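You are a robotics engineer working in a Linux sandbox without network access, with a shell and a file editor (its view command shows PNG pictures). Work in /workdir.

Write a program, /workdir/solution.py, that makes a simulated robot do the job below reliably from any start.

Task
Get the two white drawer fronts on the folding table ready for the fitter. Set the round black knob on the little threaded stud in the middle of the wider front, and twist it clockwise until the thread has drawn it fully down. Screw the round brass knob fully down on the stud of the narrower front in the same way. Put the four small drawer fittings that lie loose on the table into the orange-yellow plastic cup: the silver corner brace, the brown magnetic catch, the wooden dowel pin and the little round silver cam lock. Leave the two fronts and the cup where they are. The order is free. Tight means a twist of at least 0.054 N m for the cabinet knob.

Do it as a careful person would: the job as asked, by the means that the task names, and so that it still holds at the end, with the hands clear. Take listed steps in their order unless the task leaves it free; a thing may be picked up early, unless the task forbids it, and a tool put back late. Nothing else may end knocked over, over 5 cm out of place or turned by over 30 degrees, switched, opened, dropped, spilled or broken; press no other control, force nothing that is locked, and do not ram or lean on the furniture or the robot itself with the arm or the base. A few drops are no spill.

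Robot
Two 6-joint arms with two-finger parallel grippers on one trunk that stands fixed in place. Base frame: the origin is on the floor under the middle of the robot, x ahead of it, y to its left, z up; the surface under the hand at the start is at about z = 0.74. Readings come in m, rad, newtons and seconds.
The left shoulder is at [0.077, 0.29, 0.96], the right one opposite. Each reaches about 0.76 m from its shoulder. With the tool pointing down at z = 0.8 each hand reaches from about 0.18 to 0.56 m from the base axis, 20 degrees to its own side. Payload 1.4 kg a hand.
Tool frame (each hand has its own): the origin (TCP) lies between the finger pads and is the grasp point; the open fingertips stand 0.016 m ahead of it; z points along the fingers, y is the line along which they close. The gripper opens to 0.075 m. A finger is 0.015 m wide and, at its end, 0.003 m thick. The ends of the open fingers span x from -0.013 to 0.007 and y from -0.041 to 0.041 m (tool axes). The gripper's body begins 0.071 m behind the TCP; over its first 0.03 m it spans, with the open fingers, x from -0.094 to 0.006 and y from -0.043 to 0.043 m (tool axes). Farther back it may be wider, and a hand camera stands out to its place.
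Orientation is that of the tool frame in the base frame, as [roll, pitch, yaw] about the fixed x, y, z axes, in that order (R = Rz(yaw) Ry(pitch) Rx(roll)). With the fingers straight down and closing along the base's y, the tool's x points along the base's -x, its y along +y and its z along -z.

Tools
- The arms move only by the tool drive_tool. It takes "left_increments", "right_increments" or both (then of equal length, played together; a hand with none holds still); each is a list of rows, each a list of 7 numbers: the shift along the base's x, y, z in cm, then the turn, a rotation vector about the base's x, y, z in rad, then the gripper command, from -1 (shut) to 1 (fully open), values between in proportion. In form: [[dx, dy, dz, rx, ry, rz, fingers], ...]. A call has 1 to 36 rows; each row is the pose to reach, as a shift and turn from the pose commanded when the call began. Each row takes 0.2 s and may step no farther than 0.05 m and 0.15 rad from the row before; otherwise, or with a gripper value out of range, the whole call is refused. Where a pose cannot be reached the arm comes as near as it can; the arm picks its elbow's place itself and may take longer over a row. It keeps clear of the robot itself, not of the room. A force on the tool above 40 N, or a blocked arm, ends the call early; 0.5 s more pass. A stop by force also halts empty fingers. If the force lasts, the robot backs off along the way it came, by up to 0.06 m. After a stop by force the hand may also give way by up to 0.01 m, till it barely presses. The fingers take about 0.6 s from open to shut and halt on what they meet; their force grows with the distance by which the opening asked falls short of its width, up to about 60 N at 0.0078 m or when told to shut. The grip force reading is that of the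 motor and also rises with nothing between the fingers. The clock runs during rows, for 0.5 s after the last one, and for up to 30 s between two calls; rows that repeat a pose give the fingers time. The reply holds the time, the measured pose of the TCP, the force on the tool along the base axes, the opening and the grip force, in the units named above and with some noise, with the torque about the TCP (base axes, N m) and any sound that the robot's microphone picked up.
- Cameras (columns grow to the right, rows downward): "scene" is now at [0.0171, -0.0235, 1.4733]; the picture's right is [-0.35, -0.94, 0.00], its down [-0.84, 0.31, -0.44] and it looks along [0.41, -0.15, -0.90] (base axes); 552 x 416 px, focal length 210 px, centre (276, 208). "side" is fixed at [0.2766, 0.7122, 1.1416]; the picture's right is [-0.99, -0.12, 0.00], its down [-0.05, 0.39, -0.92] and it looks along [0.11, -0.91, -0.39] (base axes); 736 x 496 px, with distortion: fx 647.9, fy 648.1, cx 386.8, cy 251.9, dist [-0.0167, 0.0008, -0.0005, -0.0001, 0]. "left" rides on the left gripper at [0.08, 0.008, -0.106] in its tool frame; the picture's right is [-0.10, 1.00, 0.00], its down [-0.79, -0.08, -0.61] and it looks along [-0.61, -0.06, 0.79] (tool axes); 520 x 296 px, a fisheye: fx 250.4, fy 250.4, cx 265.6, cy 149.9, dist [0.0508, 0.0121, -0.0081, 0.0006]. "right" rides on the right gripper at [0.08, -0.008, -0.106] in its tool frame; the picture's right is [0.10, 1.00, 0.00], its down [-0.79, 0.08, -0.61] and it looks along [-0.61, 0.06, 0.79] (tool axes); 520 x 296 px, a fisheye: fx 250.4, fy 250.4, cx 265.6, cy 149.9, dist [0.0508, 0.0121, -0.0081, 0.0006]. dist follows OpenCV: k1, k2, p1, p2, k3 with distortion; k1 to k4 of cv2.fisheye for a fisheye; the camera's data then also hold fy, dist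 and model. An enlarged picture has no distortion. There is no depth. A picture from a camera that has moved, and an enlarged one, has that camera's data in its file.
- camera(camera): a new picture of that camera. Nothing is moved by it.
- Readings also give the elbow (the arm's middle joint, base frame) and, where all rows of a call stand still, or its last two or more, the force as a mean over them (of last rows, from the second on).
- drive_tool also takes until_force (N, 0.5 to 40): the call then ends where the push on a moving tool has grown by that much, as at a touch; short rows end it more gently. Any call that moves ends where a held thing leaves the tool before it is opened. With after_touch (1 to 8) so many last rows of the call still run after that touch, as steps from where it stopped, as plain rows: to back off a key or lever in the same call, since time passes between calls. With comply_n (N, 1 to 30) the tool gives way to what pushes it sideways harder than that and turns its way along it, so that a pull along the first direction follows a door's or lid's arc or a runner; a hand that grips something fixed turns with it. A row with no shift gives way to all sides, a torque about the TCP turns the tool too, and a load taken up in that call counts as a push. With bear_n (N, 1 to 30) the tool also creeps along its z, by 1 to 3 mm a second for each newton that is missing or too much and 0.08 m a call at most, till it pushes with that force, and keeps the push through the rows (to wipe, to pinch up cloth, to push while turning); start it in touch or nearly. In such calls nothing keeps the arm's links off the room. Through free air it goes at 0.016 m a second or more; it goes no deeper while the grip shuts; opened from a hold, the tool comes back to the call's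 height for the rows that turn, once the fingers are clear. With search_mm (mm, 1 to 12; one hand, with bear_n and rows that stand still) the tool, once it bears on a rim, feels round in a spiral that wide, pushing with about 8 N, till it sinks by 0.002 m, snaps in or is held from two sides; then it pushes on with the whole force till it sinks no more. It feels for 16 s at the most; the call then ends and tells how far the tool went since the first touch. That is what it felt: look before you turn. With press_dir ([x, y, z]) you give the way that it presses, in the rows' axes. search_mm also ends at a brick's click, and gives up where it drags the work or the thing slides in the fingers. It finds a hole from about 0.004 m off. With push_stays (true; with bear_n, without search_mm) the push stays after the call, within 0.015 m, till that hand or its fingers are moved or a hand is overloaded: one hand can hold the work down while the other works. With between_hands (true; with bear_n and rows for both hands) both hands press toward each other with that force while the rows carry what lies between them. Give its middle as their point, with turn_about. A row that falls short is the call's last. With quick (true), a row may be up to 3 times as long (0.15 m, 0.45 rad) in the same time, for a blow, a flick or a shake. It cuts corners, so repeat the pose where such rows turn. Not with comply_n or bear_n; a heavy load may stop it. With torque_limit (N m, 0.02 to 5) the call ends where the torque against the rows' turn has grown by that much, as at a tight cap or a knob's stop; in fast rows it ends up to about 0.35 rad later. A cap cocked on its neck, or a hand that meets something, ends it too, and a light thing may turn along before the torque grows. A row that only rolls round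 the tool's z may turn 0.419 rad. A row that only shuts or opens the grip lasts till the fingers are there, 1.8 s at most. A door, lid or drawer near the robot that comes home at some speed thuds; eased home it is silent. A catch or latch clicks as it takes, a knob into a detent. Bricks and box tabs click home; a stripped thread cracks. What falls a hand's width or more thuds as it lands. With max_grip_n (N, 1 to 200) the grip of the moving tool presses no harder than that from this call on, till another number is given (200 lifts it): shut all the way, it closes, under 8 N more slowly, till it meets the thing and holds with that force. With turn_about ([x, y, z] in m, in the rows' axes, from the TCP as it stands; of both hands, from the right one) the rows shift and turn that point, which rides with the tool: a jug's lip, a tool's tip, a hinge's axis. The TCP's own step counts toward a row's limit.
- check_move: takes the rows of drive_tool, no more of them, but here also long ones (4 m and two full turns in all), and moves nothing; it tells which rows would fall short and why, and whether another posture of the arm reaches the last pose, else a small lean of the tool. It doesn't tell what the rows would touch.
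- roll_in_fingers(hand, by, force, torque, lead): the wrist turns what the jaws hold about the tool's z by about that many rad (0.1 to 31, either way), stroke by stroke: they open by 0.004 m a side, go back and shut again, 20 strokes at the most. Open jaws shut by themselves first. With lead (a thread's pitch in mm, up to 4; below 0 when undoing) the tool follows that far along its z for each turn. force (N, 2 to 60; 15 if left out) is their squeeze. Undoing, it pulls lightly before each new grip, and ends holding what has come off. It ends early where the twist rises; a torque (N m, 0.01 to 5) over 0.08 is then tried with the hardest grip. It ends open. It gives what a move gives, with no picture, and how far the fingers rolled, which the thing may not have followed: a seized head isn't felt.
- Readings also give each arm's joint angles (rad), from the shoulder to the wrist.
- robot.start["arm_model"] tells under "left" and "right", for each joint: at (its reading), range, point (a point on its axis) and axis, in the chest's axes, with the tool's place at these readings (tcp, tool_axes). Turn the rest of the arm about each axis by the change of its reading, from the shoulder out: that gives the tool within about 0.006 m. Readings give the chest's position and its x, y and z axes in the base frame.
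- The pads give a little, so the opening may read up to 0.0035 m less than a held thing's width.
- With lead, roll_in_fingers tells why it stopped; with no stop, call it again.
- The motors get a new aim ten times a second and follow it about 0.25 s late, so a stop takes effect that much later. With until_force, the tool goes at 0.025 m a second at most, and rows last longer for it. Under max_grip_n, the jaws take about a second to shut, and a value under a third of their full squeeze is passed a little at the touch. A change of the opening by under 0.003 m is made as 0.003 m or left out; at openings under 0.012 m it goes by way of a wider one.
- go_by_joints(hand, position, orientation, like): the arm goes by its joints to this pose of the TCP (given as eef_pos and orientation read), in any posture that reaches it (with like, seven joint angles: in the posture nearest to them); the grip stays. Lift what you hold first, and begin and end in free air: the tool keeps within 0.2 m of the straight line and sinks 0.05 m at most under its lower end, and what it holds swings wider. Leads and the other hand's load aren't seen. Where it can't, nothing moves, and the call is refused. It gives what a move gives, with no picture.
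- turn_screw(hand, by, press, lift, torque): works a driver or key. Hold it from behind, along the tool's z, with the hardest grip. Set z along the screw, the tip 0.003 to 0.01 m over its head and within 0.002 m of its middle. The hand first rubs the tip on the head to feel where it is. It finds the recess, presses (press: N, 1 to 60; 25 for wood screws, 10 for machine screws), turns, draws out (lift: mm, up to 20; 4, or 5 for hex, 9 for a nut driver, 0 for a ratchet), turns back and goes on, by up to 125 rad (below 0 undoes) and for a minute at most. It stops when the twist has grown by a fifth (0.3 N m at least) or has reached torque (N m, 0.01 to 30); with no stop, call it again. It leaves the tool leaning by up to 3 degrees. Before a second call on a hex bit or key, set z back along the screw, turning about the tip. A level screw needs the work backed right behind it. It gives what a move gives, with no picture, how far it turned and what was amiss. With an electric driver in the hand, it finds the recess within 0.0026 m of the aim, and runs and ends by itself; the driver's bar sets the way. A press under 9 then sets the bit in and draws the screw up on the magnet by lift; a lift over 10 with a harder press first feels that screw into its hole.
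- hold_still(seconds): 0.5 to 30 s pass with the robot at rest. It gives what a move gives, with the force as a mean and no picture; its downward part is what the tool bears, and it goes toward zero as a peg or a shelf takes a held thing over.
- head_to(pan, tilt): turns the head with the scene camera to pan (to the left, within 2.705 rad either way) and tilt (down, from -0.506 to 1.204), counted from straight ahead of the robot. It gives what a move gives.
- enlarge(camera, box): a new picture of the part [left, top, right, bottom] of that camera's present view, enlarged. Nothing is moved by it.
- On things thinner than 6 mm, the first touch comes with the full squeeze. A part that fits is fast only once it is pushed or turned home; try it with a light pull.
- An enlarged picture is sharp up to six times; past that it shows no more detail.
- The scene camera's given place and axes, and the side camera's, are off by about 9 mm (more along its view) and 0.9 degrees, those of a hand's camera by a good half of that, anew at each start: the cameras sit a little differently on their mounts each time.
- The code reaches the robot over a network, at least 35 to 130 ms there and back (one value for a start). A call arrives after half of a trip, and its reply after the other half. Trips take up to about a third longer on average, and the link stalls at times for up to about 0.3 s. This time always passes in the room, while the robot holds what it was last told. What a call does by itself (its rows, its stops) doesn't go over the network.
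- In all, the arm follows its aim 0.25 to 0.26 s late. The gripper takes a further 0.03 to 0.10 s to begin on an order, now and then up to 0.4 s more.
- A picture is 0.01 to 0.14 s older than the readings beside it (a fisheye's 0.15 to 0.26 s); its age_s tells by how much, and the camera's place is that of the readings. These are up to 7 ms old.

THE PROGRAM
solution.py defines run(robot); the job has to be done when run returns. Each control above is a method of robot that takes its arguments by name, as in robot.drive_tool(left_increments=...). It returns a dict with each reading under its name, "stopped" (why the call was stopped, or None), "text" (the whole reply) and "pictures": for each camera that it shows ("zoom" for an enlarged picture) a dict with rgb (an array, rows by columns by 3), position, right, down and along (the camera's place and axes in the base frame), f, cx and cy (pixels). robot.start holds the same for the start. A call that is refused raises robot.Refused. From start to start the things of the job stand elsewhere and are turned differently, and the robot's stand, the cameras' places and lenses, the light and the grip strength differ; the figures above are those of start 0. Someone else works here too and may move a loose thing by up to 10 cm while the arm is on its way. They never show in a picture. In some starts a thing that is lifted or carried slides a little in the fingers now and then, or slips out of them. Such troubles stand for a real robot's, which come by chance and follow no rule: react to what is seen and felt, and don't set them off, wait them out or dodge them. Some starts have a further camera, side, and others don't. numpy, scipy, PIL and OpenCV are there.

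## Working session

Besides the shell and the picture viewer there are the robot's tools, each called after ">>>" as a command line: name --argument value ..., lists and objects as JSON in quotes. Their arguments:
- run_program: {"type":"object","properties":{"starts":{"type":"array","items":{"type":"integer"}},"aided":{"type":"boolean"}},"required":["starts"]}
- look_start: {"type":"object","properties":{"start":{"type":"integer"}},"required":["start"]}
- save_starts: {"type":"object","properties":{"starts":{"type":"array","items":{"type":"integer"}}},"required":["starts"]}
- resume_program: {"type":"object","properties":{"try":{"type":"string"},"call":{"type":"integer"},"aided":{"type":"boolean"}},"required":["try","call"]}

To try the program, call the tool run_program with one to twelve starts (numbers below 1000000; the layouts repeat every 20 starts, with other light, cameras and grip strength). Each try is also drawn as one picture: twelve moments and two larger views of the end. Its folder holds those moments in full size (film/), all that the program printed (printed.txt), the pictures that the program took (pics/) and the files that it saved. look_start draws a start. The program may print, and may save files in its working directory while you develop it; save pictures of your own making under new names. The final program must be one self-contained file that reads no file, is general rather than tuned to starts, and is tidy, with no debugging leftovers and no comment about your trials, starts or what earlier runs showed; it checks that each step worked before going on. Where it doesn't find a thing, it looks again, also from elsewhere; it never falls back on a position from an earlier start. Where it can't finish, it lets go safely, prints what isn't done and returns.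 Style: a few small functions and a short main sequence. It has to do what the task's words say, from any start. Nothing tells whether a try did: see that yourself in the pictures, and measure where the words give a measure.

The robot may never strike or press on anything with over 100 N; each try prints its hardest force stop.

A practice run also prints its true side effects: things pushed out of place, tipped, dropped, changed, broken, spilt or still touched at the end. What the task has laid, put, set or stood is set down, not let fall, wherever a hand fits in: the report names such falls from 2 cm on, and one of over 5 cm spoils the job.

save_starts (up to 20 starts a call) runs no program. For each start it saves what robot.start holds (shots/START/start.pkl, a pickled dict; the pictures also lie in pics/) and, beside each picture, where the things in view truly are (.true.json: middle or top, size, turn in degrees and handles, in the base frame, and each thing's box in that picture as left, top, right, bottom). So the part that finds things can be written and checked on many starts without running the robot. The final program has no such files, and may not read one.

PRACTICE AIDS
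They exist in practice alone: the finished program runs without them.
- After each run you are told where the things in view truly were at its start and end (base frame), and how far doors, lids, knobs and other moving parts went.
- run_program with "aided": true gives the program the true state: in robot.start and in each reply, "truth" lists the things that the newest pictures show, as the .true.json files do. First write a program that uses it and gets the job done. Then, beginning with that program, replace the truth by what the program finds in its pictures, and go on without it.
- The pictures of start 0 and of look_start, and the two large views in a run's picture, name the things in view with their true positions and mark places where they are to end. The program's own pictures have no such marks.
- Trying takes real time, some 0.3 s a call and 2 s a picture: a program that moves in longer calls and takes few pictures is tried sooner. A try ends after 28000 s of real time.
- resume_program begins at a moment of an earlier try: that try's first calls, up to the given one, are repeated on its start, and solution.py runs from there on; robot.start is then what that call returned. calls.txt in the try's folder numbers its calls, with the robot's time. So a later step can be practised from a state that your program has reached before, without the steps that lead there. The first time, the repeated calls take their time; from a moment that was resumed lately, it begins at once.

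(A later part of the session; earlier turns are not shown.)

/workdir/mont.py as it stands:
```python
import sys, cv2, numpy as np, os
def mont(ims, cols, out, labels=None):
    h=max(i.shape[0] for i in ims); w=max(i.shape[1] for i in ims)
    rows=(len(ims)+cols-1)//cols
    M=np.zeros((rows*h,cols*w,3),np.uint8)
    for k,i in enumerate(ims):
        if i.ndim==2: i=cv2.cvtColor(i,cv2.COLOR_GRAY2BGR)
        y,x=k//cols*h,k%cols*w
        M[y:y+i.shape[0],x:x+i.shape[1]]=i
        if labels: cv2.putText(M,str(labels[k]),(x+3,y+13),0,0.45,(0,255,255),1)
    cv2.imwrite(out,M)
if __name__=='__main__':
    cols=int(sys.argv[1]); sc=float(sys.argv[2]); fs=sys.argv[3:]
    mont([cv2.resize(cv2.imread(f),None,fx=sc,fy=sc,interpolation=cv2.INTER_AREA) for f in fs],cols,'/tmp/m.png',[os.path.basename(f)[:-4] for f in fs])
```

```bash
cd /workdir && for s in 172 174 178; do echo "##### $s"; grep -E "^==|^--|^OK|TROUBLE|  grasp|closed|landing|landed|STOP|  touch" runs/024_start$s/dev.txt | sed -E "s/\('(deep d|small |parts )', [^)]*\),? ?//g; s/'//g" | cut -c1-150; done
```

```text
##### 172
== black knob 0.3
  grasp right [383.7 -36.1 770. ] z [0. 0.] y [-36.2  44.4   0. ] 60.0 tilt 0.0
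  closed w 0.0308 # 47 [(cabine, [0.37, -0.05, 0.755], 0.0, 0, 0.74)]
-- fallen
  grasp right [394.2 -97.5 756.9] z [25.8  9.5] y [-19.9  53.7   0. ] 58.0 tilt 68.0
  touch 2.8 lean 28.6 off [-3.4 -2.6 -0.2]
  closed w 0.0294 # 86 [(cabine, [0.388, -0.108, 0.753], -29.0, 68, 0.727)]
  landing [ 494.5 -203.6  758.4] 0.0 z [-15.1  32.2]
  landed # 100 [(cabine, [0.49, -0.211, 0.773], -91.0, 0, 0.759)]
OK
== brass knob 0.6
  grasp left [381.4 143.2 770. ] z [0. 0.] y [25.1 51.5  0. ] 60.0 tilt 0.0
  closed w 0.0304 # 141 [(cabine, [0.37, 0.13, 0.755], 0.0, 0, 0.74)]
-- fallen
  grasp left [372.6 211.8 756.9] z [ 13.6 -23.9] y [49.8 28.3  0. ] 58.0 tilt 68.0
  touch -2.8 lean 28.6 off [ 3.  -4.4 -0.1]
  closed w 0.0294 # 184 [(cabine, [0.368, 0.194, 0.753], 17.0, 68, 0.727)]
  landing [484.4 309.6 758.5] 0.0 z [ 6.8 32.4]
  landed # 197 [(cabine, [0.479, 0.295, 0.773], -65.0, 0, 0.759)]
OK
== black knob 0.6
  grasp right [ 504.2 -196.9  789. ] z [0. 0.] y [-12.9  55.8   0. ] 60.0 tilt 0.0
  closed w 0.0308 # 222 [(cabine, [0.49, -0.212, 0.774], -91.0, 0, 0.759)]
-- fallen
  grasp right [393.2 -90.3 756.9] z [27.3 -2.8] y [ 5.9 57.   0. ] 58.0 tilt 68.0
  touch 2.4 lean 28.6 off [-2.8 -0.2 -0.1]
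  closed w 0.0297 # 257 [(cabine, [0.388, -0.102, 0.753], -76.0, 68, 0.727)]
  landing [ 494.7 -203.5  758.6] 0.0 z [-14.1  29.9]
  landed # 271 [(cabine, [0.489, -0.212, 0.773], -172.0, 0, 0.759)]
OK
== brass knob 0.3
  grasp left [488.1 308.5 789. ] z [0. 0.] y [-1.1 57.3  0. ] 60.0 tilt 0.0
  closed w 0.0308 # 296 [(cabine, [0.478, 0.295, 0.774], -65.0, 0, 0.759)]
-- fallen
  grasp left [437.5 167.5 756.5] z [ 5.7 -0.2] y [ 1.6 57.3  0. ] 58.0 tilt 68.0
TROUBLE the fingertips do not get down beside it
##### 174
== black knob 0.3
  grasp right [ 307.2 -181.9  770. ] z [0. 0.] y [-24.7  51.7   0. ] 60.0 tilt 0.0
  closed w 0.0306 # 47 [(cabine, [0.32, -0.199, 0.755], 0.0, 1, 0.74)]
-- fallen
  grasp right [ 455.4 -205.6  776.6] z [ 5.9 15.9] y [ 53.7 -19.9   0. ] 58.0 tilt 68.0
  touch 0.3 lean 17.2 off [-2.2 -1.7 -0.1]
  closed w 0.0301 # 83 [(cabine, [0.472, -0.219, 0.772], -42.0, 68, 0.748)]
  landing [ 415.5 -347.3  759.1] 0.0 z [43.4 -5.8]
  landed # 98 [(cabine, [0.428, -0.359, 0.773], 58.0, 0, 0.759)]
OK
== brass knob 0.6
  grasp left [305.3  -2.2 770. ] z [0. 0.] y [44.5 36.1  0. ] 60.0 tilt 0.0
  closed w 0.0307 # 143 [(cabine, [0.319, -0.02, 0.755], 0.0, 0, 0.74)]
-- fallen
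  grasp left [431.4   4.8 775.9] z [  9.9 -25.6] y [53.4 20.6  0. ] 58.0 tilt 68.0
  touch 1.8 lean 28.6 off [0.5 3.2 0. ]
  closed w 0.0294 # 178 [(cabine, [0.45, -0.02, 0.772], 12.0, 66, 0.75)]
  landing [410.4 130.2 758.6] 0.0 z [-20.6 -25.9]
  landed # 191 [(cabine, [0.422, 0.115, 0.773], 145.0, 0, 0.759)]
OK
== black knob 0.6
  grasp right [ 416.7 -340.5  789. ] z [0. 0.] y [ 6.4 56.9  0. ] 60.0 tilt 0.0
  closed w 0.0306 # 220 [(cabine, [0.428, -0.358, 0.774], 57.0, 0, 0.759)]
-- fallen
  grasp right [ 510.1 -148.5  776.1] z [ 5.3 16.1] y [-54.5  17.8   0. ] 58.0 tilt 68.0
  touch 2.6 lean 17.2 off [ 0.1 -2.5 -0.1]
  closed w 0.0000 # 255 []
TROUBLE it is not in the fingers
== brass knob 0.3
TROUBLE the front is not where it was
##### 178
== black knob 0.3
  grasp right [ 272.3 -118.   770. ] z [0. 0.] y [-37.3  43.5   0. ] 60.0 tilt 0.0
  closed w 0.0308 # 44 [(cabine, [0.27, -0.1, 0.755], 0.0, 0, 0.74)]
-- fallen
  grasp right [449.9 -64.  776.3] z [  1.2 -11.3] y [-57.   -6.2   0. ] 58.0 tilt 68.0
  touch 3.3 lean 11.5 off [ 0.2 -2.  -0.4]
  closed w 0.0300 # 79 [(cabine, [0.445, -0.057, 0.772], -13.0, 68, 0.75)]
   # 80 drive_tool STOP stopped in row 6 (right hand): the held thing left the tool; the commanded pose is now the measured one
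TROUBLE stopped in row 6 (right hand): the held thing left the tool; the commanded pose is now the measured one
== brass knob 0.6
  grasp left [269.5  62.1 770. ] z [0. 0.] y [43.  37.8  0. ] 60.0 tilt 0.0
  closed w 0.0308 # 129 [(cabine, [0.27, 0.08, 0.755], 0.0, 0, 0.74)]
-- fallen
  grasp left [501.8  33.8 756.6] z [ 22.9 -22.9] y [40.5 40.5  0. ] 58.0 tilt 180.0
  touch 1.4 lean 34.4 off [-0.   1.2  0. ]
  closed w 0.0311 # 163 [(cabine, [0.505, 0.048, 0.755], 118.0, 180, 0.74)]
  landing [376.4  53.9 758.6] 102.0 z [15.7 33.4]
  landed # 177 [(cabine, [0.366, 0.063, 0.772], -133.0, 68, 0.749)]
  grasp left [369.7  51.3 776.6] z [-13.9  -9.6] y [-32.6  47.1   0. ] 58.0 tilt 68.0
  touch 1.2 lean 17.2 off [ 0.8  0.6 -0.1]
  closed w 0.0283 # 194 [(cabine, [0.363, 0.064, 0.772], -152.0, 68, 0.748)]
  landing [375.6  52.5 759.1] 0.0 z [ 32.8 -25.8]
  landed # 208 [(cabine, [0.381, 0.076, 0.772], 137.0, 68, 0.749)]
  grasp left [385.   61.  776.6] z [-16.3  -4.4] y [-14.9  55.3   0. ] 58.0 tilt 68.0
  touch 1.7 lean 17.2 off [0.6 0.6 0. ]
  closed w 0.0288 # 225 [(cabine, [0.38, 0.076, 0.772], 133.0, 68, 0.749)]
  landing [375.7  53.1 759.1] 0.0 z [ 32.9 -25.7]
  landed # 239 [(cabine, [0.385, 0.074, 0.772], 69.0, 68, 0.749)]
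  grasp left [389.8  59.1 776.6] z [-16.6  -3.1] y [-10.6  56.3   0. ] 58.0 tilt 68.0
  touch 1.7 lean 17.2 off [-0.4  0.4  0. ]
  closed w 0.0286 # 257 [(cabine, [0.384, 0.075, 0.772], 65.0, 68, 0.749)]
  landing [376.2  53.5 759. ] 0.0 z [ 32.9 -25.7]
  landed # 271 [(cabine, [0.38, 0.072, 0.772], -36.0, 68, 0.747)]
  grasp left [385.5  57.8 776.6] z [-16.6  -3.6] y [-12.  56.   0.] 58.0 tilt 68.0
  touch 1.8 lean 17.2 off [-0.4  0.3  0. ]
  closed w 0.0283 # 288 [(cabine, [0.38, 0.072, 0.772], -37.0, 68, 0.747)]
  landing [376.2  53.3 759.2] 0.0 z [ 32.9 -25.7]
  landed # 302 [(cabine, [0.383, 0.076, 0.772], -71.0, 68, 0.746)]
  grasp left [385.6  62.5 776.6] z [ -0.  -16.9] y [-57.3   0.1   0. ] 58.0 tilt 68.0
  touch -0.2 lean 17.2 off [ 1.2  1.5 -0.1]
  closed w 0.0288 # 321 [(cabine, [0.381, 0.076, 0.772], -71.0, 68, 0.747)]
  landing [375.2  51.7 759.2] 0.0 z [ 32.8 -25.8]
  landed # 335 [(cabine, [0.375, 0.063, 0.772], 148.0, 68, 0.749)]
TROUBLE it does not get to stand
== black knob 0.6
  grasp right [451.2 -58.6 775.9] z [5.7 9.9] y [-49.6  28.6   0. ] 58.0 tilt 68.0
  touch 2.9 lean 11.5 off [ 0.3 -0.5 -0.2]
  closed w 0.0305 # 380 [(cabine, [0.443, -0.048, 0.772], -25.0, 68, 0.749)]
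  landing [ 445.3 -285.9  759.1] 68.0 z [  2.9 -11. ]
  landed # 394 [(cabine, [0.443, -0.264, 0.772], -162.0, 68, 0.749)]
  grasp right [ 445.4 -288.9  776.6] z [-5.2 16.1] y [54.5 17.7  0. ] 58.0 tilt 68.0
  touch -0.0 lean 17.2 off [ 0.3  1.  -0.2]
  closed w 0.0305 # 413 [(cabine, [0.443, -0.264, 0.772], -162.0, 69, 0.749)]
  landing [ 444.9 -247.1  758.9] 0.0 z [44.  6.]
  landed # 426 [(cabine, [0.446, -0.229, 0.773], -73.0, 0, 0.759)]
  grasp right [ 445.8 -248.1  789. ] z [0. 0.] y [-7.6 56.8  0. ] 60.0 tilt 0.0
  closed w 0.0308 # 446 [(cabine, [0.446, -0.229, 0.774], -73.0, 0, 0.759)]
-- fallen
  grasp right [ 401.7 -119.9  775.9] z [27.3 -2.8] y [ 5.9 57.   0. ] 58.0 tilt 68.0
  touch 1.1 lean 28.6 off [-0.6  0.4  0. ]
  closed w 0.0294 # 481 [(cabine, [0.408, -0.105, 0.772], -67.0, 68, 0.746)]
   # 482 drive_tool STOP stopped in row 6 (right hand): the held thing left the tool; the commanded pose is now the measured one
TROUBLE stopped in row 6 (right hand): the held thing left the tool; the commanded pose is now the measured one
== brass knob 0.3
  grasp left [372.9  37.5 776.6] z [ 9.6 14. ] y [ 47.2 -32.5   0. ] 58.0 tilt 68.0
  touch 1.0 lean 17.2 off [ 0.8 -0.2 -0.2]
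  closed w 0.0308 # 529 [(cabine, [0.376, 0.063, 0.772], 149.0, 68, 0.75)]
  landing [377.5  52.7 758.8] 0.0 z [ 35.  -27.3]
  landed # 542 [(cabine, [0.378, 0.072, 0.773], -120.0, 0, 0.759)]
  grasp left [379.3  51.8 789. ] z [0. 0.] y [35.2 45.2  0. ] 60.0 tilt 0.0
  closed w 0.0305 # 560 [(cabine, [0.378, 0.072, 0.774], -120.0, 0, 0.759)]
-- fallen
  grasp left [389.9  60.5 775.9] z [26.8 -6.1] y [12.7 55.9  0. ] 58.0 tilt 68.0
  touch 0.9 lean 28.6 off [-1.8  0.1  0.1]
  closed w 0.0297 # 595 [(cabine, [0.396, 0.076, 0.772], -114.0, 68, 0.749)]
  landing [377.5 192.4 759. ] 0.0 z [-12.   33.5]
  landed # 609 [(cabine, [0.372, 0.21, 0.773], -155.0, 0, 0.759)]
OK
```

```bash
cd /workdir && tail -22 runs/024_start174/dev.txt | cut -c1-200; tail -8 runs/024_start161/dev.txt | cut -c1-200
```

```text
  grasp right [ 510.1 -148.5  776.1] z [ 5.3 16.1] y [-54.5  17.8   0. ] 58.0 tilt 68.0
   spot black knob 0.59 [-2.1  2.8] 126.0
   spot black knob 0.65 [0.8 0.8] 126.0
    settled 1 [-0.3  0.4 -1.5] [ 0.1 -1.3 -0.8]
  down 1.0 2.6 # 251 t 517.1 tcp [ 508.2 -145.1  778.7] z [ 5.6 15.9] j6 -0.901 F [-2.9 -0.7  3.5] T [-0.04  0.04 -0.03] w 0.0577 0.2
  touch 2.6 lean 17.2 off [ 0.1 -2.5 -0.1]
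  gripped # 253 t 521.4 tcp [ 509.5 -145.   779. ] z [ 5.8 16. ] j6 -0.902 F [-0.1  0.3  2.5] T [-0.08  0.01 -0.01] w 0.0 38.7
  closed w 0.0000 # 255 []
TROUBLE it is not in the fingers
fronts [(0.86, 440.8, -236.8, 740.0, 91.0), (0.86, 440.8, -237.6, 740.0, 91.4), (0.52, 452.2, 62.7, 740.0, 90.6), (0.51, 404.7, 63.4, 740.0, 90.2), (0.91, 427.8, 61.9, 740.0, 90.6), (0.9, 427.4, 63.5,
  found cup [(0.7, 595, -87, 740, 0, '*'), (0.69, 598, -88, 740, 0)]
  found dowel [(0.93, 565, 31, 740, 1, '*'), (0.38, 734, 55, 740, 126), (0.37, 556, 300, 740, 100), (0.34, 734, 55, 740, 125)]
  found cam lock [(0.64, 564, 102, 740, 6, '*'), (0.35, 560, -278, 740, 102), (0.34, 176, 171, 740, 14), (0.32, 550, -205, 740, 78)]
  found catch [(0.68, 578, -208, 740, 4, '*'), (0.62, 587, -211, 740, 4), (0.43, 560, 34, 740, 0), (0.31, 661, -492, 740, 26)]
  found brace [(0.72, 580, -278, 740, 1, '*'), (0.63, 588, -213, 740, 180), (0.39, 214, 212, 740, 215), (0.36, 262, -356, 740, 275)]
  found black knob [(0.66, 472, -180, 759, 6, 't68', '*'), (0.51, 453, -175, 759, 0), (0.5, 445, -170, 759, 0), (0.41, 459, -170, 759, 276, 't102')]
  found brass knob [(0.82, 405, 134, 759, 0, '*'), (0.82, 405, 134, 759, 0), (0.81, 406, 135, 759, 0), (0.67, 416, 138, 759, 290, 't68')]
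== brass knob 0.3
   surprise 22.8
   learn [-30.4  -6.9 -41.8] [ 3.3 -8.6 -1.7] rest [-0.3  0.2 -0.7] [-0.  -0.2 -0. ]
   surprise 559.0
TROUBLE the front is not where it was
   spot black knob 0.9 [-0.8  0.7] 0.0
   round black knob [ 1.   0.9 -1.1] [0.2 0. ] 0.94
    settled 2 [ 0.5 -0.4  0.6] [ 2.  -2.6  1. ]
   spot black knob 0.84 [ 0.4 -0.3] 0.0
   round black knob [-0.2  0.4  0.1] [0.2 0.3] 0.95
  gripped # 43 t 87.1 tcp [324.4 -48.  766.7] z [-0.1 -0.1] j6 0.024 F [-0.4 -0.4  1.2] T [-0.07 -0.07 -0.05] w 0.0306 21.3
  closed w 0.0306 # 45 [('cabine', [0.32, -0.05, 0.755], 0.0, 0, 0.74)]
TROUBLE out of reach
```

```bash
cd /workdir && awk '/== brass knob 0.6/{f=1} f' runs/024_start174/dev.txt | grep -E "learn|surprise|^mount" | head -15 | cut -c1-120; grep "^fronts" runs/024_start174/dev.txt | cut -c1-60; ls runs/024_start174/pics | tail -6; python3 mont.py 2 1 $(ls runs/024_start174/pics/*zoom.png | tail -2)
```

```text
   surprise 3.6
   learn [-17.2  17.5   3.6] [ 3.5 -0.8 -1.6] rest [-0.1  0.  -0.1] [ 0. -0. -0.]
mount left [-0.1 -3.8 -1.4]
   surprise 0.1
   learn [ 3.2  1.8 -0.6] [-0.2  0.4 -0.3] rest [ 0.   0.1 -0. ] [-0.  0. -0.]
   surprise 4.2
   learn [ 2.1  2.9 -1.7] [-0.3 -0.4  0.4] rest [ 0.6  1.1 -0.6] [-0.1 -0.2  0.2]
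   surprise 1.9
   learn [-1.  -2.2  2.1] [0.3 0.  0. ] rest [-0.3 -1.6  1.7] [0.2 0.1 0. ]
   surprise 4.8
   learn [-3.3 -1.   0.4] [ 0.5 -0.1  0.1] rest [-2.2 -0.7  0.5] [0.2 0.1 0. ]
   surprise 6.4
   learn [-2.   3.7  1.5] [0.7 0.5 0.3] rest [-1.9  3.1  1.6] [0.5 0.4 0.3]
   surprise 0.2
   learn [-0.8 -1.5  0.9] [ 0.1  0.1 -0.1] rest [-0.8 -1.5  0.8] [ 0.1  0.1 -0.1]
fronts [(0.87, 440.9, -236.9, 740.0, 91.0), (0.86, 440.9, -2
fronts [(0.86, 440.8, -236.8, 740.0, 91.0), (0.86, 440.8, -2
fronts [(0.86, 440.8, -236.8, 740.0, 91.0), (0.86, 440.8, -2
fronts [(0.83, 440.8, -236.8, 740.0, 91.0), (0.83, 440.8, -2
fronts [(0.86, 440.8, -236.8, 740.0, 91.0), (0.86, 440.8, -2
301_zoom.json
301_zoom.png
306_zoom.json
306_zoom.png
309_zoom.json
309_zoom.png
```

View /tmp/m.png

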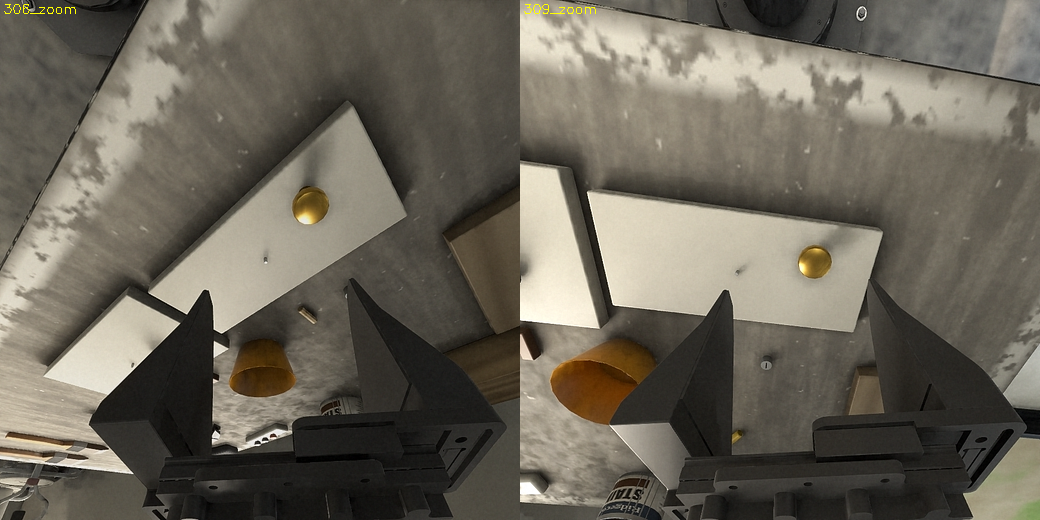

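```bash
cd /workdir && wc -l src/*.py && cat src/a_core.py src/b_arm.py
```

```text
  217 src/a_core.py
  262 src/b_arm.py
  278 src/c_see.py
  193 src/d_plan.py
   33 src/dev_data.py
   28 src/dev_drop.py
   13 src/dev_drop2.py
   11 src/dev_ends.py
   32 src/dev_knob.py
   25 src/dev_knob2.py
   31 src/dev_log.py
   18 src/dev_settle.py
   30 src/dev_skew.py
  465 src/e_job.py
 1636 total
"""Put four drawer fittings into the cup and screw two knobs onto their drawer fronts."""
import copy
from collections import Counter
from contextlib import suppress
from dataclasses import dataclass, replace
from functools import lru_cache
from itertools import product

import cv2
import numpy as np
from scipy import ndimage
from scipy.optimize import least_squares
from scipy.spatial.transform import Rotation

TABLE = 0.74
FACE = TABLE + 0.019                       # top of a drawer front
SIZES = {"wide front": (0.28, 0.17, 0.019), "narrow front": (0.28, 0.12, 0.019), "cup": (0.108, 0.108, 0.061),
         "black knob": (0.032, 0.032, 0.029), "brass knob": (0.032, 0.032, 0.029),
         "catch": (0.044, 0.016, 0.013), "dowel": (0.04, 0.0095, 0.01), "cam lock": (0.015, 0.015, 0.012),
         "brace": (0.04, 0.016, 0.024), "stud": (0.004, 0.004, 0.008), "stand": (0.33, 0.9, 0.108)}
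FITTINGS = ("dowel", "cam lock", "catch", "brace")
FRONT_OF = {"black knob": "wide front", "brass knob": "narrow front"}
CUP_FLOOR_RADIUS = 0.037
BEVELS = np.array([0.0018, 0.0018, 0.0003])  # by how much a front's flat face is smaller than the front
UP = np.array([0.0, 0.0, 1.0])
DOWN = np.diag([-1.0, 1.0, -1.0])          # tool axes with the fingers straight down
FULL_OPENING = 0.075
TIP_CORNERS = np.array([[0.006, 0.0, 0.016], [-0.008, 0.0, 0.016]])    # of the fingertips (tool frame)
TIP = TIP_CORNERS[0]                       # the one on the camera's side
WIDE_BOX = [80, 0, 440, 230]               # parts of a hand camera's view
LOOK_BOX = [156, 0, 376, 200]
NEAR_BOX = [186, 50, 346, 210]
TIPS_BOX = [166, 30, 366, 230]


class Trouble(Exception):
    """A step did not work."""


# ---------------------------------------------------------------- geometry

def turn(vector):
    return cv2.Rodrigues(np.array(vector, float))[0]


def turn_vector(matrix):
    return Rotation.from_matrix(matrix).as_rotvec()


def norm(vectors):
    return np.linalg.norm(vectors, axis=-1)


def unit(vectors):
    return vectors / norm(vectors)[..., None]


def at_height(point, z):
    return np.array([point[0], point[1], z])


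def twist_about(pivot, point):
    """Shift and turn at a point for small turns about the base axes through a pivot."""
    return np.vstack([np.cross(np.eye(3), point - pivot).T, np.eye(3)])


class View:
    """An enlarged (pinhole) picture with the pose of its camera."""

    def __init__(self, picture):
        self.rgb = picture["rgb"].astype(np.float32)
        self.free = np.ones(self.rgb.shape[:2], np.float32)    # how much edges count: not at all on the hand
        self.f = picture["f"]
        self.centre = np.array([picture["cx"], picture["cy"]]) - 0.5
        self.place = np.array(picture["position"], float)
        self.axes = turn(turn_vector(np.column_stack([picture[k] for k in ("right", "down", "along")])))

    def nudge(self, twist):
        self.place, self.axes = self.place + twist[:3], turn(twist[3:]) @ self.axes

    def pixels(self, points, twist=np.zeros(6)):
        local = (points - self.place - twist[:3]) @ turn(twist[3:]) @ self.axes
        return local[..., :2] / np.maximum(local[..., 2:], 1e-3) * self.f + self.centre

    def on_level(self, pixels, z):
        rays = np.insert((np.asarray(pixels) - self.centre) / self.f, 2, 1.0, axis=-1) @ self.axes.T
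        return self.place + rays * (z - self.place[2]) / rays[..., 2:]


def sample(image, pixels):
    return ndimage.map_coordinates(image, [pixels[..., 1], pixels[..., 0]], order=1, output=np.float32)


def peak_offsets(response, offsets):
    """Where each row of a response peaks, to a fraction of a step, and how high."""
    rows, k = np.arange(len(response)), response[:, 1:-1].argmax(1) + 1
    before, top, after = (response[rows, k + i] for i in (-1, 0, 1))
    fraction = np.clip(0.5 * (before - after) / np.minimum(before - 2 * top + after, -1e-9), -1, 1)
    return offsets[k] + fraction * (offsets[1] - offsets[0]), top


# ---------------------------------------------------------------- the fronts as landmarks

@dataclass
class Thing:
    """Something on the table: the middle of its underside, the direction of its length and its tilt about that."""
    name: str
    place: np.ndarray
    yaw: float = 0.0
    tilt: float = 0.0

    @property
    def size(self):
        return abs(turn([self.tilt, 0, 0])) @ SIZES[self.name]

    @property
    def middle(self):
        return self.place + self.size * UP / 2

    @property
    def round(self):
        return np.isclose(*self.size[:2])

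    def shifted(self, change):
        return Thing(self.name, self.place + [change[0], change[1], 0], self.yaw + change[2])

    def to_world(self, points):
        return np.asarray(points) @ turn(self.yaw * UP).T + self.place

    def outside(self, points):
        """How far points lie outside the thing's sides, seen from above."""
< truncated lines 204-281 >
...         raise Trouble("the fingertips do not stand out")
        finger = labels == np.bincount(labels[0][labels[0] > 0]).argmax()
        end = np.nonzero(finger.any(1))[0].max()
        if not 30 < end < len(steps) - 5 or finger[end - 20].sum() > 100:
            raise Trouble("the fingertips do not stand out")
        tips.append(guess + steps[end] * ahead + steps[finger[end - 20]].mean() * across)
    return np.array(tips)


# ---------------------------------------------------------------- an arm

HOME_ANGLES = np.array([0.3, 0.7, 0.0, 1.5, 0.8, 1.57, 0.0])
STICK = np.array([0.0025, 0.01, 0.0, 0.0048, 0.003, 0.005, 0.005])     # each joint's lag under its friction
# The errors of the readings: joint offsets, shift and turn of the foot, turn of the camera.
DOUBT = np.diag(np.repeat([0.025, 0.04, 0.02, 0.006, 0.005], [4, 3, 3, 3, 3]) ** 2)
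CRUISE = TABLE + 0.125
HOVER = 0.08                               # height above a grasp from which the hand camera looks
CUP_ENTRY = 0.07
LONGEST_SPAN = 0.508
LEANS = (-0.7, 0.9)                        # within these the gripper and its camera stay clear of the table
KNOB_GRIP = 0.03                           # the TCP above the foot of a held knob
KNOB_WIDTH, KNOB_OPENING = 0.032, 0.052
RELEASE_ROOM = 0.01
GRIP_FORCE = 25
TRIES = 6                                  # for each thing
PRESS = 0.004                              # lowering the aim by this presses with about 2 N
FINE_TURN = 0.06
SLIP_TORQUE, MOST_TORQUE = 0.26, 0.45
LOOSE = (0.015, 0.1)                       # the play (m, rad) of a front that may have been pushed
STUD_HEIGHT = 0.008
LEAD = 0.004 / (2 * np.pi)                 # the thread draws the knob down by this for each radian


def eased(steps):
    """Shares of a way that is so many full steps long, begun and ended gently."""
    speeds = np.array([0.5, *np.ones(int(steps)), 0.55, 0.3, 0.12] if steps > 0.3 else [0.6, 0.4, 0])
    return np.cumsum(speeds) / speeds.sum()


class Arm:
    """One arm. Poses are true ones: the readings plus the errors learnt from the hand camera."""

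    def __init__(self, robot, side):
        self.robot, self.side, self.reading = robot, side, robot.start
        self.model = {key: np.array(value, float) for key, value in robot.start["arm_model"][side].items()}
        self.model["axis"] /= np.maximum(norm(self.model["axis"]), 0.5)[:, None]
        self.model["tool_axes"] = turn(turn_vector(self.model["tool_axes"].T))
        self.chest = np.array(robot.start["chest position"])
        self.foot = self.chest + self.model["point"][0]
        self.opening = FULL_OPENING
        self.load = None                   # the grasp with which it has taken something
        self.knows_mount = self.calibrated = False
        self.lead = np.zeros(7)            # how far each joint's aim lies ahead of it
        self.mount = np.zeros(3)           # shift of the camera on the hand (tool frame)
        self.errors, self.doubt = np.zeros(len(DOUBT)), DOUBT

    def read(self, name):
        return np.array(self.reading[f"{self.side}_{name}"], float)

    def kinematics(self, angles):
        """Tool position, tool axes and Jacobian at these joint angles."""
        axes, origin, hinges, pivots = np.eye(3), self.chest, [], []
        for hinge, pivot, change in zip(self.model["axis"], self.model["point"], angles - self.model["at"]):
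            hinges.append(axes @ hinge)
            pivots.append(axes @ pivot + origin)
            axes = axes @ turn(hinge * change)
            origin = pivots[-1] - axes @ pivot
        tcp = axes @ self.model["tcp"] + origin
        return tcp, axes @ self.model["tool_axes"], np.hstack([np.cross(hinges, tcp - pivots), hinges]).T

    def error_map(self, tcp, axes, jacobian, point, camera=False):
        """How the errors shift and turn a point of the hand."""
        joints = np.vstack([jacobian[:3] + np.cross(jacobian[3:].T, point - tcp).T, jacobian[3:]])
        on_mount = twist_about(tcp + axes @ TIP, point) @ axes
        return np.hstack([joints, np.eye(6, 3), twist_about(self.foot, point), camera * on_mount])

    def errors_at(self, point, camera=False):
        return self.error_map(*self.kinematics(self.read("joint angles")), point, camera)

    def pose(self):
        tcp = self.read("eef_pos")
        twist = self.errors_at(tcp) @ self.errors
        return tcp + twist[:3], turn(twist[3:]) @ Rotation.from_euler("xyz", self.read("orientation")).as_matrix()

    def angles_for(self, tcp, axes, start=None, spare=0.0):
        """Joint angles that reach a pose, with this share of room to spare; None if there are none."""
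        room = np.array([0.05, 0.05, 0.0, 0.36, 0.02, 0.05, 0.03]) + spare * np.array([1, 1, 0, 2, 1, 1, 1]) / 10
        low, high = self.model["range"][:, 0] + room, self.model["range"][:, 1] - room
        angles, weights = HOME_ANGLES if start is None else start, np.repeat([1.0, 0.2], 3)
        for _ in range(16):
            at, now, jacobian = self.kinematics(angles)
            twist = self.error_map(at, now, jacobian, at) @ self.errors
            miss = np.append(tcp - at - twist[:3], turn_vector(turn(-twist[3:]) @ axes @ now.T)) * weights
            if norm(miss) < 1e-4:
                return angles
            jacobian = jacobian * weights[:, None]
            step = jacobian.T @ np.linalg.solve(jacobian @ jacobian.T + 2e-5 * np.eye(6), miss)
            angles = np.clip(angles + np.clip(step, -0.6, 0.6), low, high)
        return None

    def reaches(self, tcp, axes, spare=0.5):
        return self.angles_for(tcp, axes, spare=spare) is not None

    def span(self, tcp, axes):
        """From the shoulder to the wrist's first joint."""
        wrist = tcp + axes @ [-0.044, 0, -0.2405] - self.foot
        return np.hypot(norm(wrist[..., :2]) - 0.02, wrist[..., 2] - 0.041)

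    def path_through(self, poses):
        path = [self.read("joint angles")]
        for tcp, axes in poses:
            path.append(self.angles_for(tcp, axes, path[-1]))
            if path[-1] is None:
                raise Trouble("out of reach")
        return path[1:]

    def drive(self, twists, **options):
        """Play shifts and turns, counted from the present aim. Gives why the call was stopped, or None."""
        grip = 2 * self.opening / FULL_OPENING - 1
        rows = [[*map(float, twist * np.repeat([100, 1], 3)), float(grip)] for twist in twists]
        self.reading = self.robot.drive_tool(**{f"{self.side}_increments": rows}, **options)
        if self.reading["stopped"]:
            self.lead = np.zeros(7)
        return self.reading["stopped"]

    def follow(self, path, **options):
        """Go through joint angles, aiming each joint ahead by what its friction holds it back."""
        for piece in np.array_split(np.array(path), (len(path) - 1) // 36 + 1):
            last = self.read("joint angles")
            tcp, axes, _ = self.kinematics(last + self.lead)
            twists = []
            for angles in piece:
                self.lead = np.clip(self.lead + np.clip(4 * (angles - last), -STICK, STICK), -STICK, STICK)
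                at, now, _ = self.kinematics(angles + self.lead)
                twists.append(np.append(at - tcp, turn_vector(now @ axes.T)))
                last = angles
            if self.drive(twists, **options):
                break
        return self.reading["stopped"]

    def move(self, tcp, axes=None, stride=0.025):
        """Go straight to a pose."""
        at, now = self.pose()
        turning = np.zeros(3) if axes is None else turn_vector(axes @ now.T)
        bend = abs(self.path_through([(tcp, turn(turning) @ now)])[0] - self.read("joint angles")).max()
        shares = eased(max(norm(tcp - at) / stride, norm(turning) / 0.1, bend / 0.1))
        if self.follow(self.path_through([(at + s * (tcp - at), turn(s * turning) @ now) for s in shares])):
            raise Trouble(self.reading["stopped"])
        if norm(self.pose()[0] - tcp) > 0.025:
            raise Trouble("the hand does not get to its place")

    def bear(self, depth):
        """Lower the aim, so that the soft arm presses on what it touches; below 0 it eases off."""
        self.drive([np.append(-share * depth * UP, [0, 0, 0]) for share in (0.5, 1, 1)])

    def travel(self, tcp, axes):
        """Go by the joints to a pose in free air."""
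        start, goal = self.read("joint angles"), self.angles_for(tcp, axes)
        if goal is None:
            raise Trouble("out of reach")
        speed = np.max([abs(self.kinematics(angles)[2] @ (goal - start)).reshape(2, 3) for angles in (start, goal)], 0)
        if self.follow(start + np.outer(eased((norm(speed) / [0.033, 0.11]).max()), goal - start)):
            raise Trouble(self.reading["stopped"])

    def settle(self, tcp, axes, within=0.0006):
        """Reach a pose closely, each joint arriving the way it turns when the hand sinks.

        Where the joints stick is partly chance, so it tries again and again, and gets less choosy."""
        self.move(tcp, axes)
        goal = self.path_through([(tcp, axes)])[0]
        rising = np.linalg.pinv(self.kinematics(goal)[2])[:, 2]
        back = np.where(rising < -0.15, -1, 1) * (STICK + 0.006) * (STICK > 0)
        for tries in range(9):
            aim = self.read("joint angles") + (goal - self.path_through([self.pose()])[0]) * (0.6 if tries else 1)
            self.follow([aim + share * back for share in (0.6, 1, 1, 0.6, 0.3, 0.1, 0, 0)])
            at, now = self.pose()
            if max(norm((at - tcp) * [1, 1, 0.4]), norm(turn_vector(now @ axes.T)) / 15) < within * (1 + tries / 4):
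                break
        log('    settled', tries + 1, mm(at - tcp), mm(turn_vector(now @ axes.T)))  #dev

    def grip(self, opening, **options):
        self.opening = opening
        self.drive([np.zeros(6)] * 3, **options)
        return float(self.read("width"))

    def come_to_rest(self):
        for _ in range(5):
            before, self.reading = self.read("joint angles"), self.robot.hold_still(seconds=0.5)
            log('    rest', abs(self.read("joint angles") - before).max().round(4)) if abs(self.read("joint angles") - before).max() > 0.004 else 0  #dev
            if abs(self.read("joint angles") - before).max() < 0.008:
                break

    def look(self, box=WIDE_BOX):
        """A picture from the hand camera, with its true pose and the hand masked out."""
        self.come_to_rest()
        view = View(self.robot.enlarge(camera=self.side, box=box)["pictures"]["zoom"])
        tcp, axes = self.pose()
        view.meta = dict(side=self.side, q=self.read('joint angles'), errors=self.errors, mount=self.mount, raw=(view.place, view.axes), pose=(tcp, axes), w=self.read('width'), F=self.read('force'), n=self.robot.n)  #dev
        view.nudge(self.errors_at(view.place, camera=True) @ self.errors + np.append(axes @ self.mount, [0, 0, 0]))
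        half = self.read("width") / 2
        finger = np.array([[x, half + y, z] for xs, ys, z in (((0.009, -0.014), (-0.002, 0.006), 0.018),
                                                              ((0.012, -0.1), (-0.004, 0.033), -0.06))
                           for x in xs for y in ys])
        body = np.array([[x, y, z] for x in (0.015, -0.1) for y in (-0.08, 0.08) for z in (-0.06, -0.12)])
        for solid in (finger, finger * [1, -1, 1], body):
            cv2.fillConvexPoly(view.free, cv2.convexHull(view.pixels(tcp + solid @ axes.T).astype(np.int32)), 0)
        return view

    def learn_mount(self):
        """Find the camera's place on the hand from the open fingertips, seen against a front."""
        view = self.look(TIPS_BOX)
        keep("mount", view, self.robot)  #dev
        tcp, axes = self.pose()
        tips = tcp + (TIP + np.outer([-1, 1], [0, self.read("width") / 2 + 0.0014, 0])) @ axes.T
        seen = fingertip_pixels(view, view.pixels(tips))
        fit = least_squares(lambda shift: (view.pixels(tips - shift) - seen).ravel(), np.zeros(3), x_scale=0.001)
        if norm(fit.x) > 0.028 or abs(fit.fun).max() > 5:
            raise Trouble("the fingertips are not where they should be")
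        self.mount = self.mount + axes.T @ fit.x

    def learn_errors(self, front, front_play=(0.001, 0.004), reach=36):
        """Look at a front and update the errors by it (a Kalman step). Gives the front as seen."""
        view = self.look()
        keep('calib', view, self.robot, q=self.read('joint angles'), front=(front.name, front.place, front.yaw))  #dev
        twist, noise, (front,) = fit_fronts(view, [front], (0.03, 0.08), front_play, reach)
        effect = self.errors_at(view.place, camera=True)
        play = 0.003 ** 2 * effect[:, :7] @ effect[:, :7].T + np.diag(np.repeat([0.0004, 0.002], 3) ** 2)
        weights = np.linalg.inv(effect @ self.doubt @ effect.T + noise + play)
        log('   surprise', round(twist @ weights @ twist, 1))  #dev
        if twist @ weights @ twist > 100:
            raise Trouble("the front is not where it was")
        gain = self.doubt @ effect.T @ weights
        self.errors = self.errors + gain @ twist
        self.doubt = self.doubt - gain @ effect @ self.doubt
        rest = twist - effect @ gain @ twist
        log('   learn', mm(twist[:3]), dg(twist[3:]), 'rest', mm(rest[:3]), dg(rest[3:]))  #dev
        return Thing(front.name, view.place + (front.place - view.place - rest[:3]) @ turn(rest[3:]),
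                     front.yaw - rest[5])

    def bearing(self, point):
        return np.arctan2(point[1] - self.foot[1], point[0] - self.foot[0])

    def facing(self, point, swing=0.0, lean=0.0):
        """Tool axes at a point: the fingers lean away from the shoulder and are swung about themselves."""
        return turn(self.bearing(point) * UP) @ turn([0, -lean, 0]) @ turn(swing * UP) @ DOWN

    def above(self, tcp, axes):
        """The place over a pose, or as near as the arm gets, where the hand is clear of all on the table."""
        places = [at_height(tcp + share * (self.foot - tcp), CRUISE) for share in (0, 0.03, 0.06, 0.1)]
        return next((place for place in places if self.reaches(place, axes)), places[-1])

    def overlook(self, point, z=TABLE + 0.17):
        """Go to where the hand camera overlooks the table round a point."""
        towards = at_height(point - self.foot, 0)
        distance = norm(towards)
        tcp = at_height(self.foot + unit(towards) * np.clip(0.86 * distance, 0.25, 0.5), z)
        self.travel(tcp, self.facing(point, 0, np.clip(1.7 * (distance - 0.3), 0, 0.6)))

    def rise(self):
        tcp, axes = self.pose()
        if tcp[2] < CRUISE - 0.01:
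            self.move(self.above(tcp, axes), axes)

    def park(self):
        """Go up and aside, out of the head camera's view of the table."""
        rest = at_height(self.foot + [0.19, 0.17 * np.sign(self.foot[1]), 0], TABLE + 0.23)
        if norm(self.pose()[0] - rest) > 0.03:
            self.rise()
            self.travel(rest, DOWN)
```

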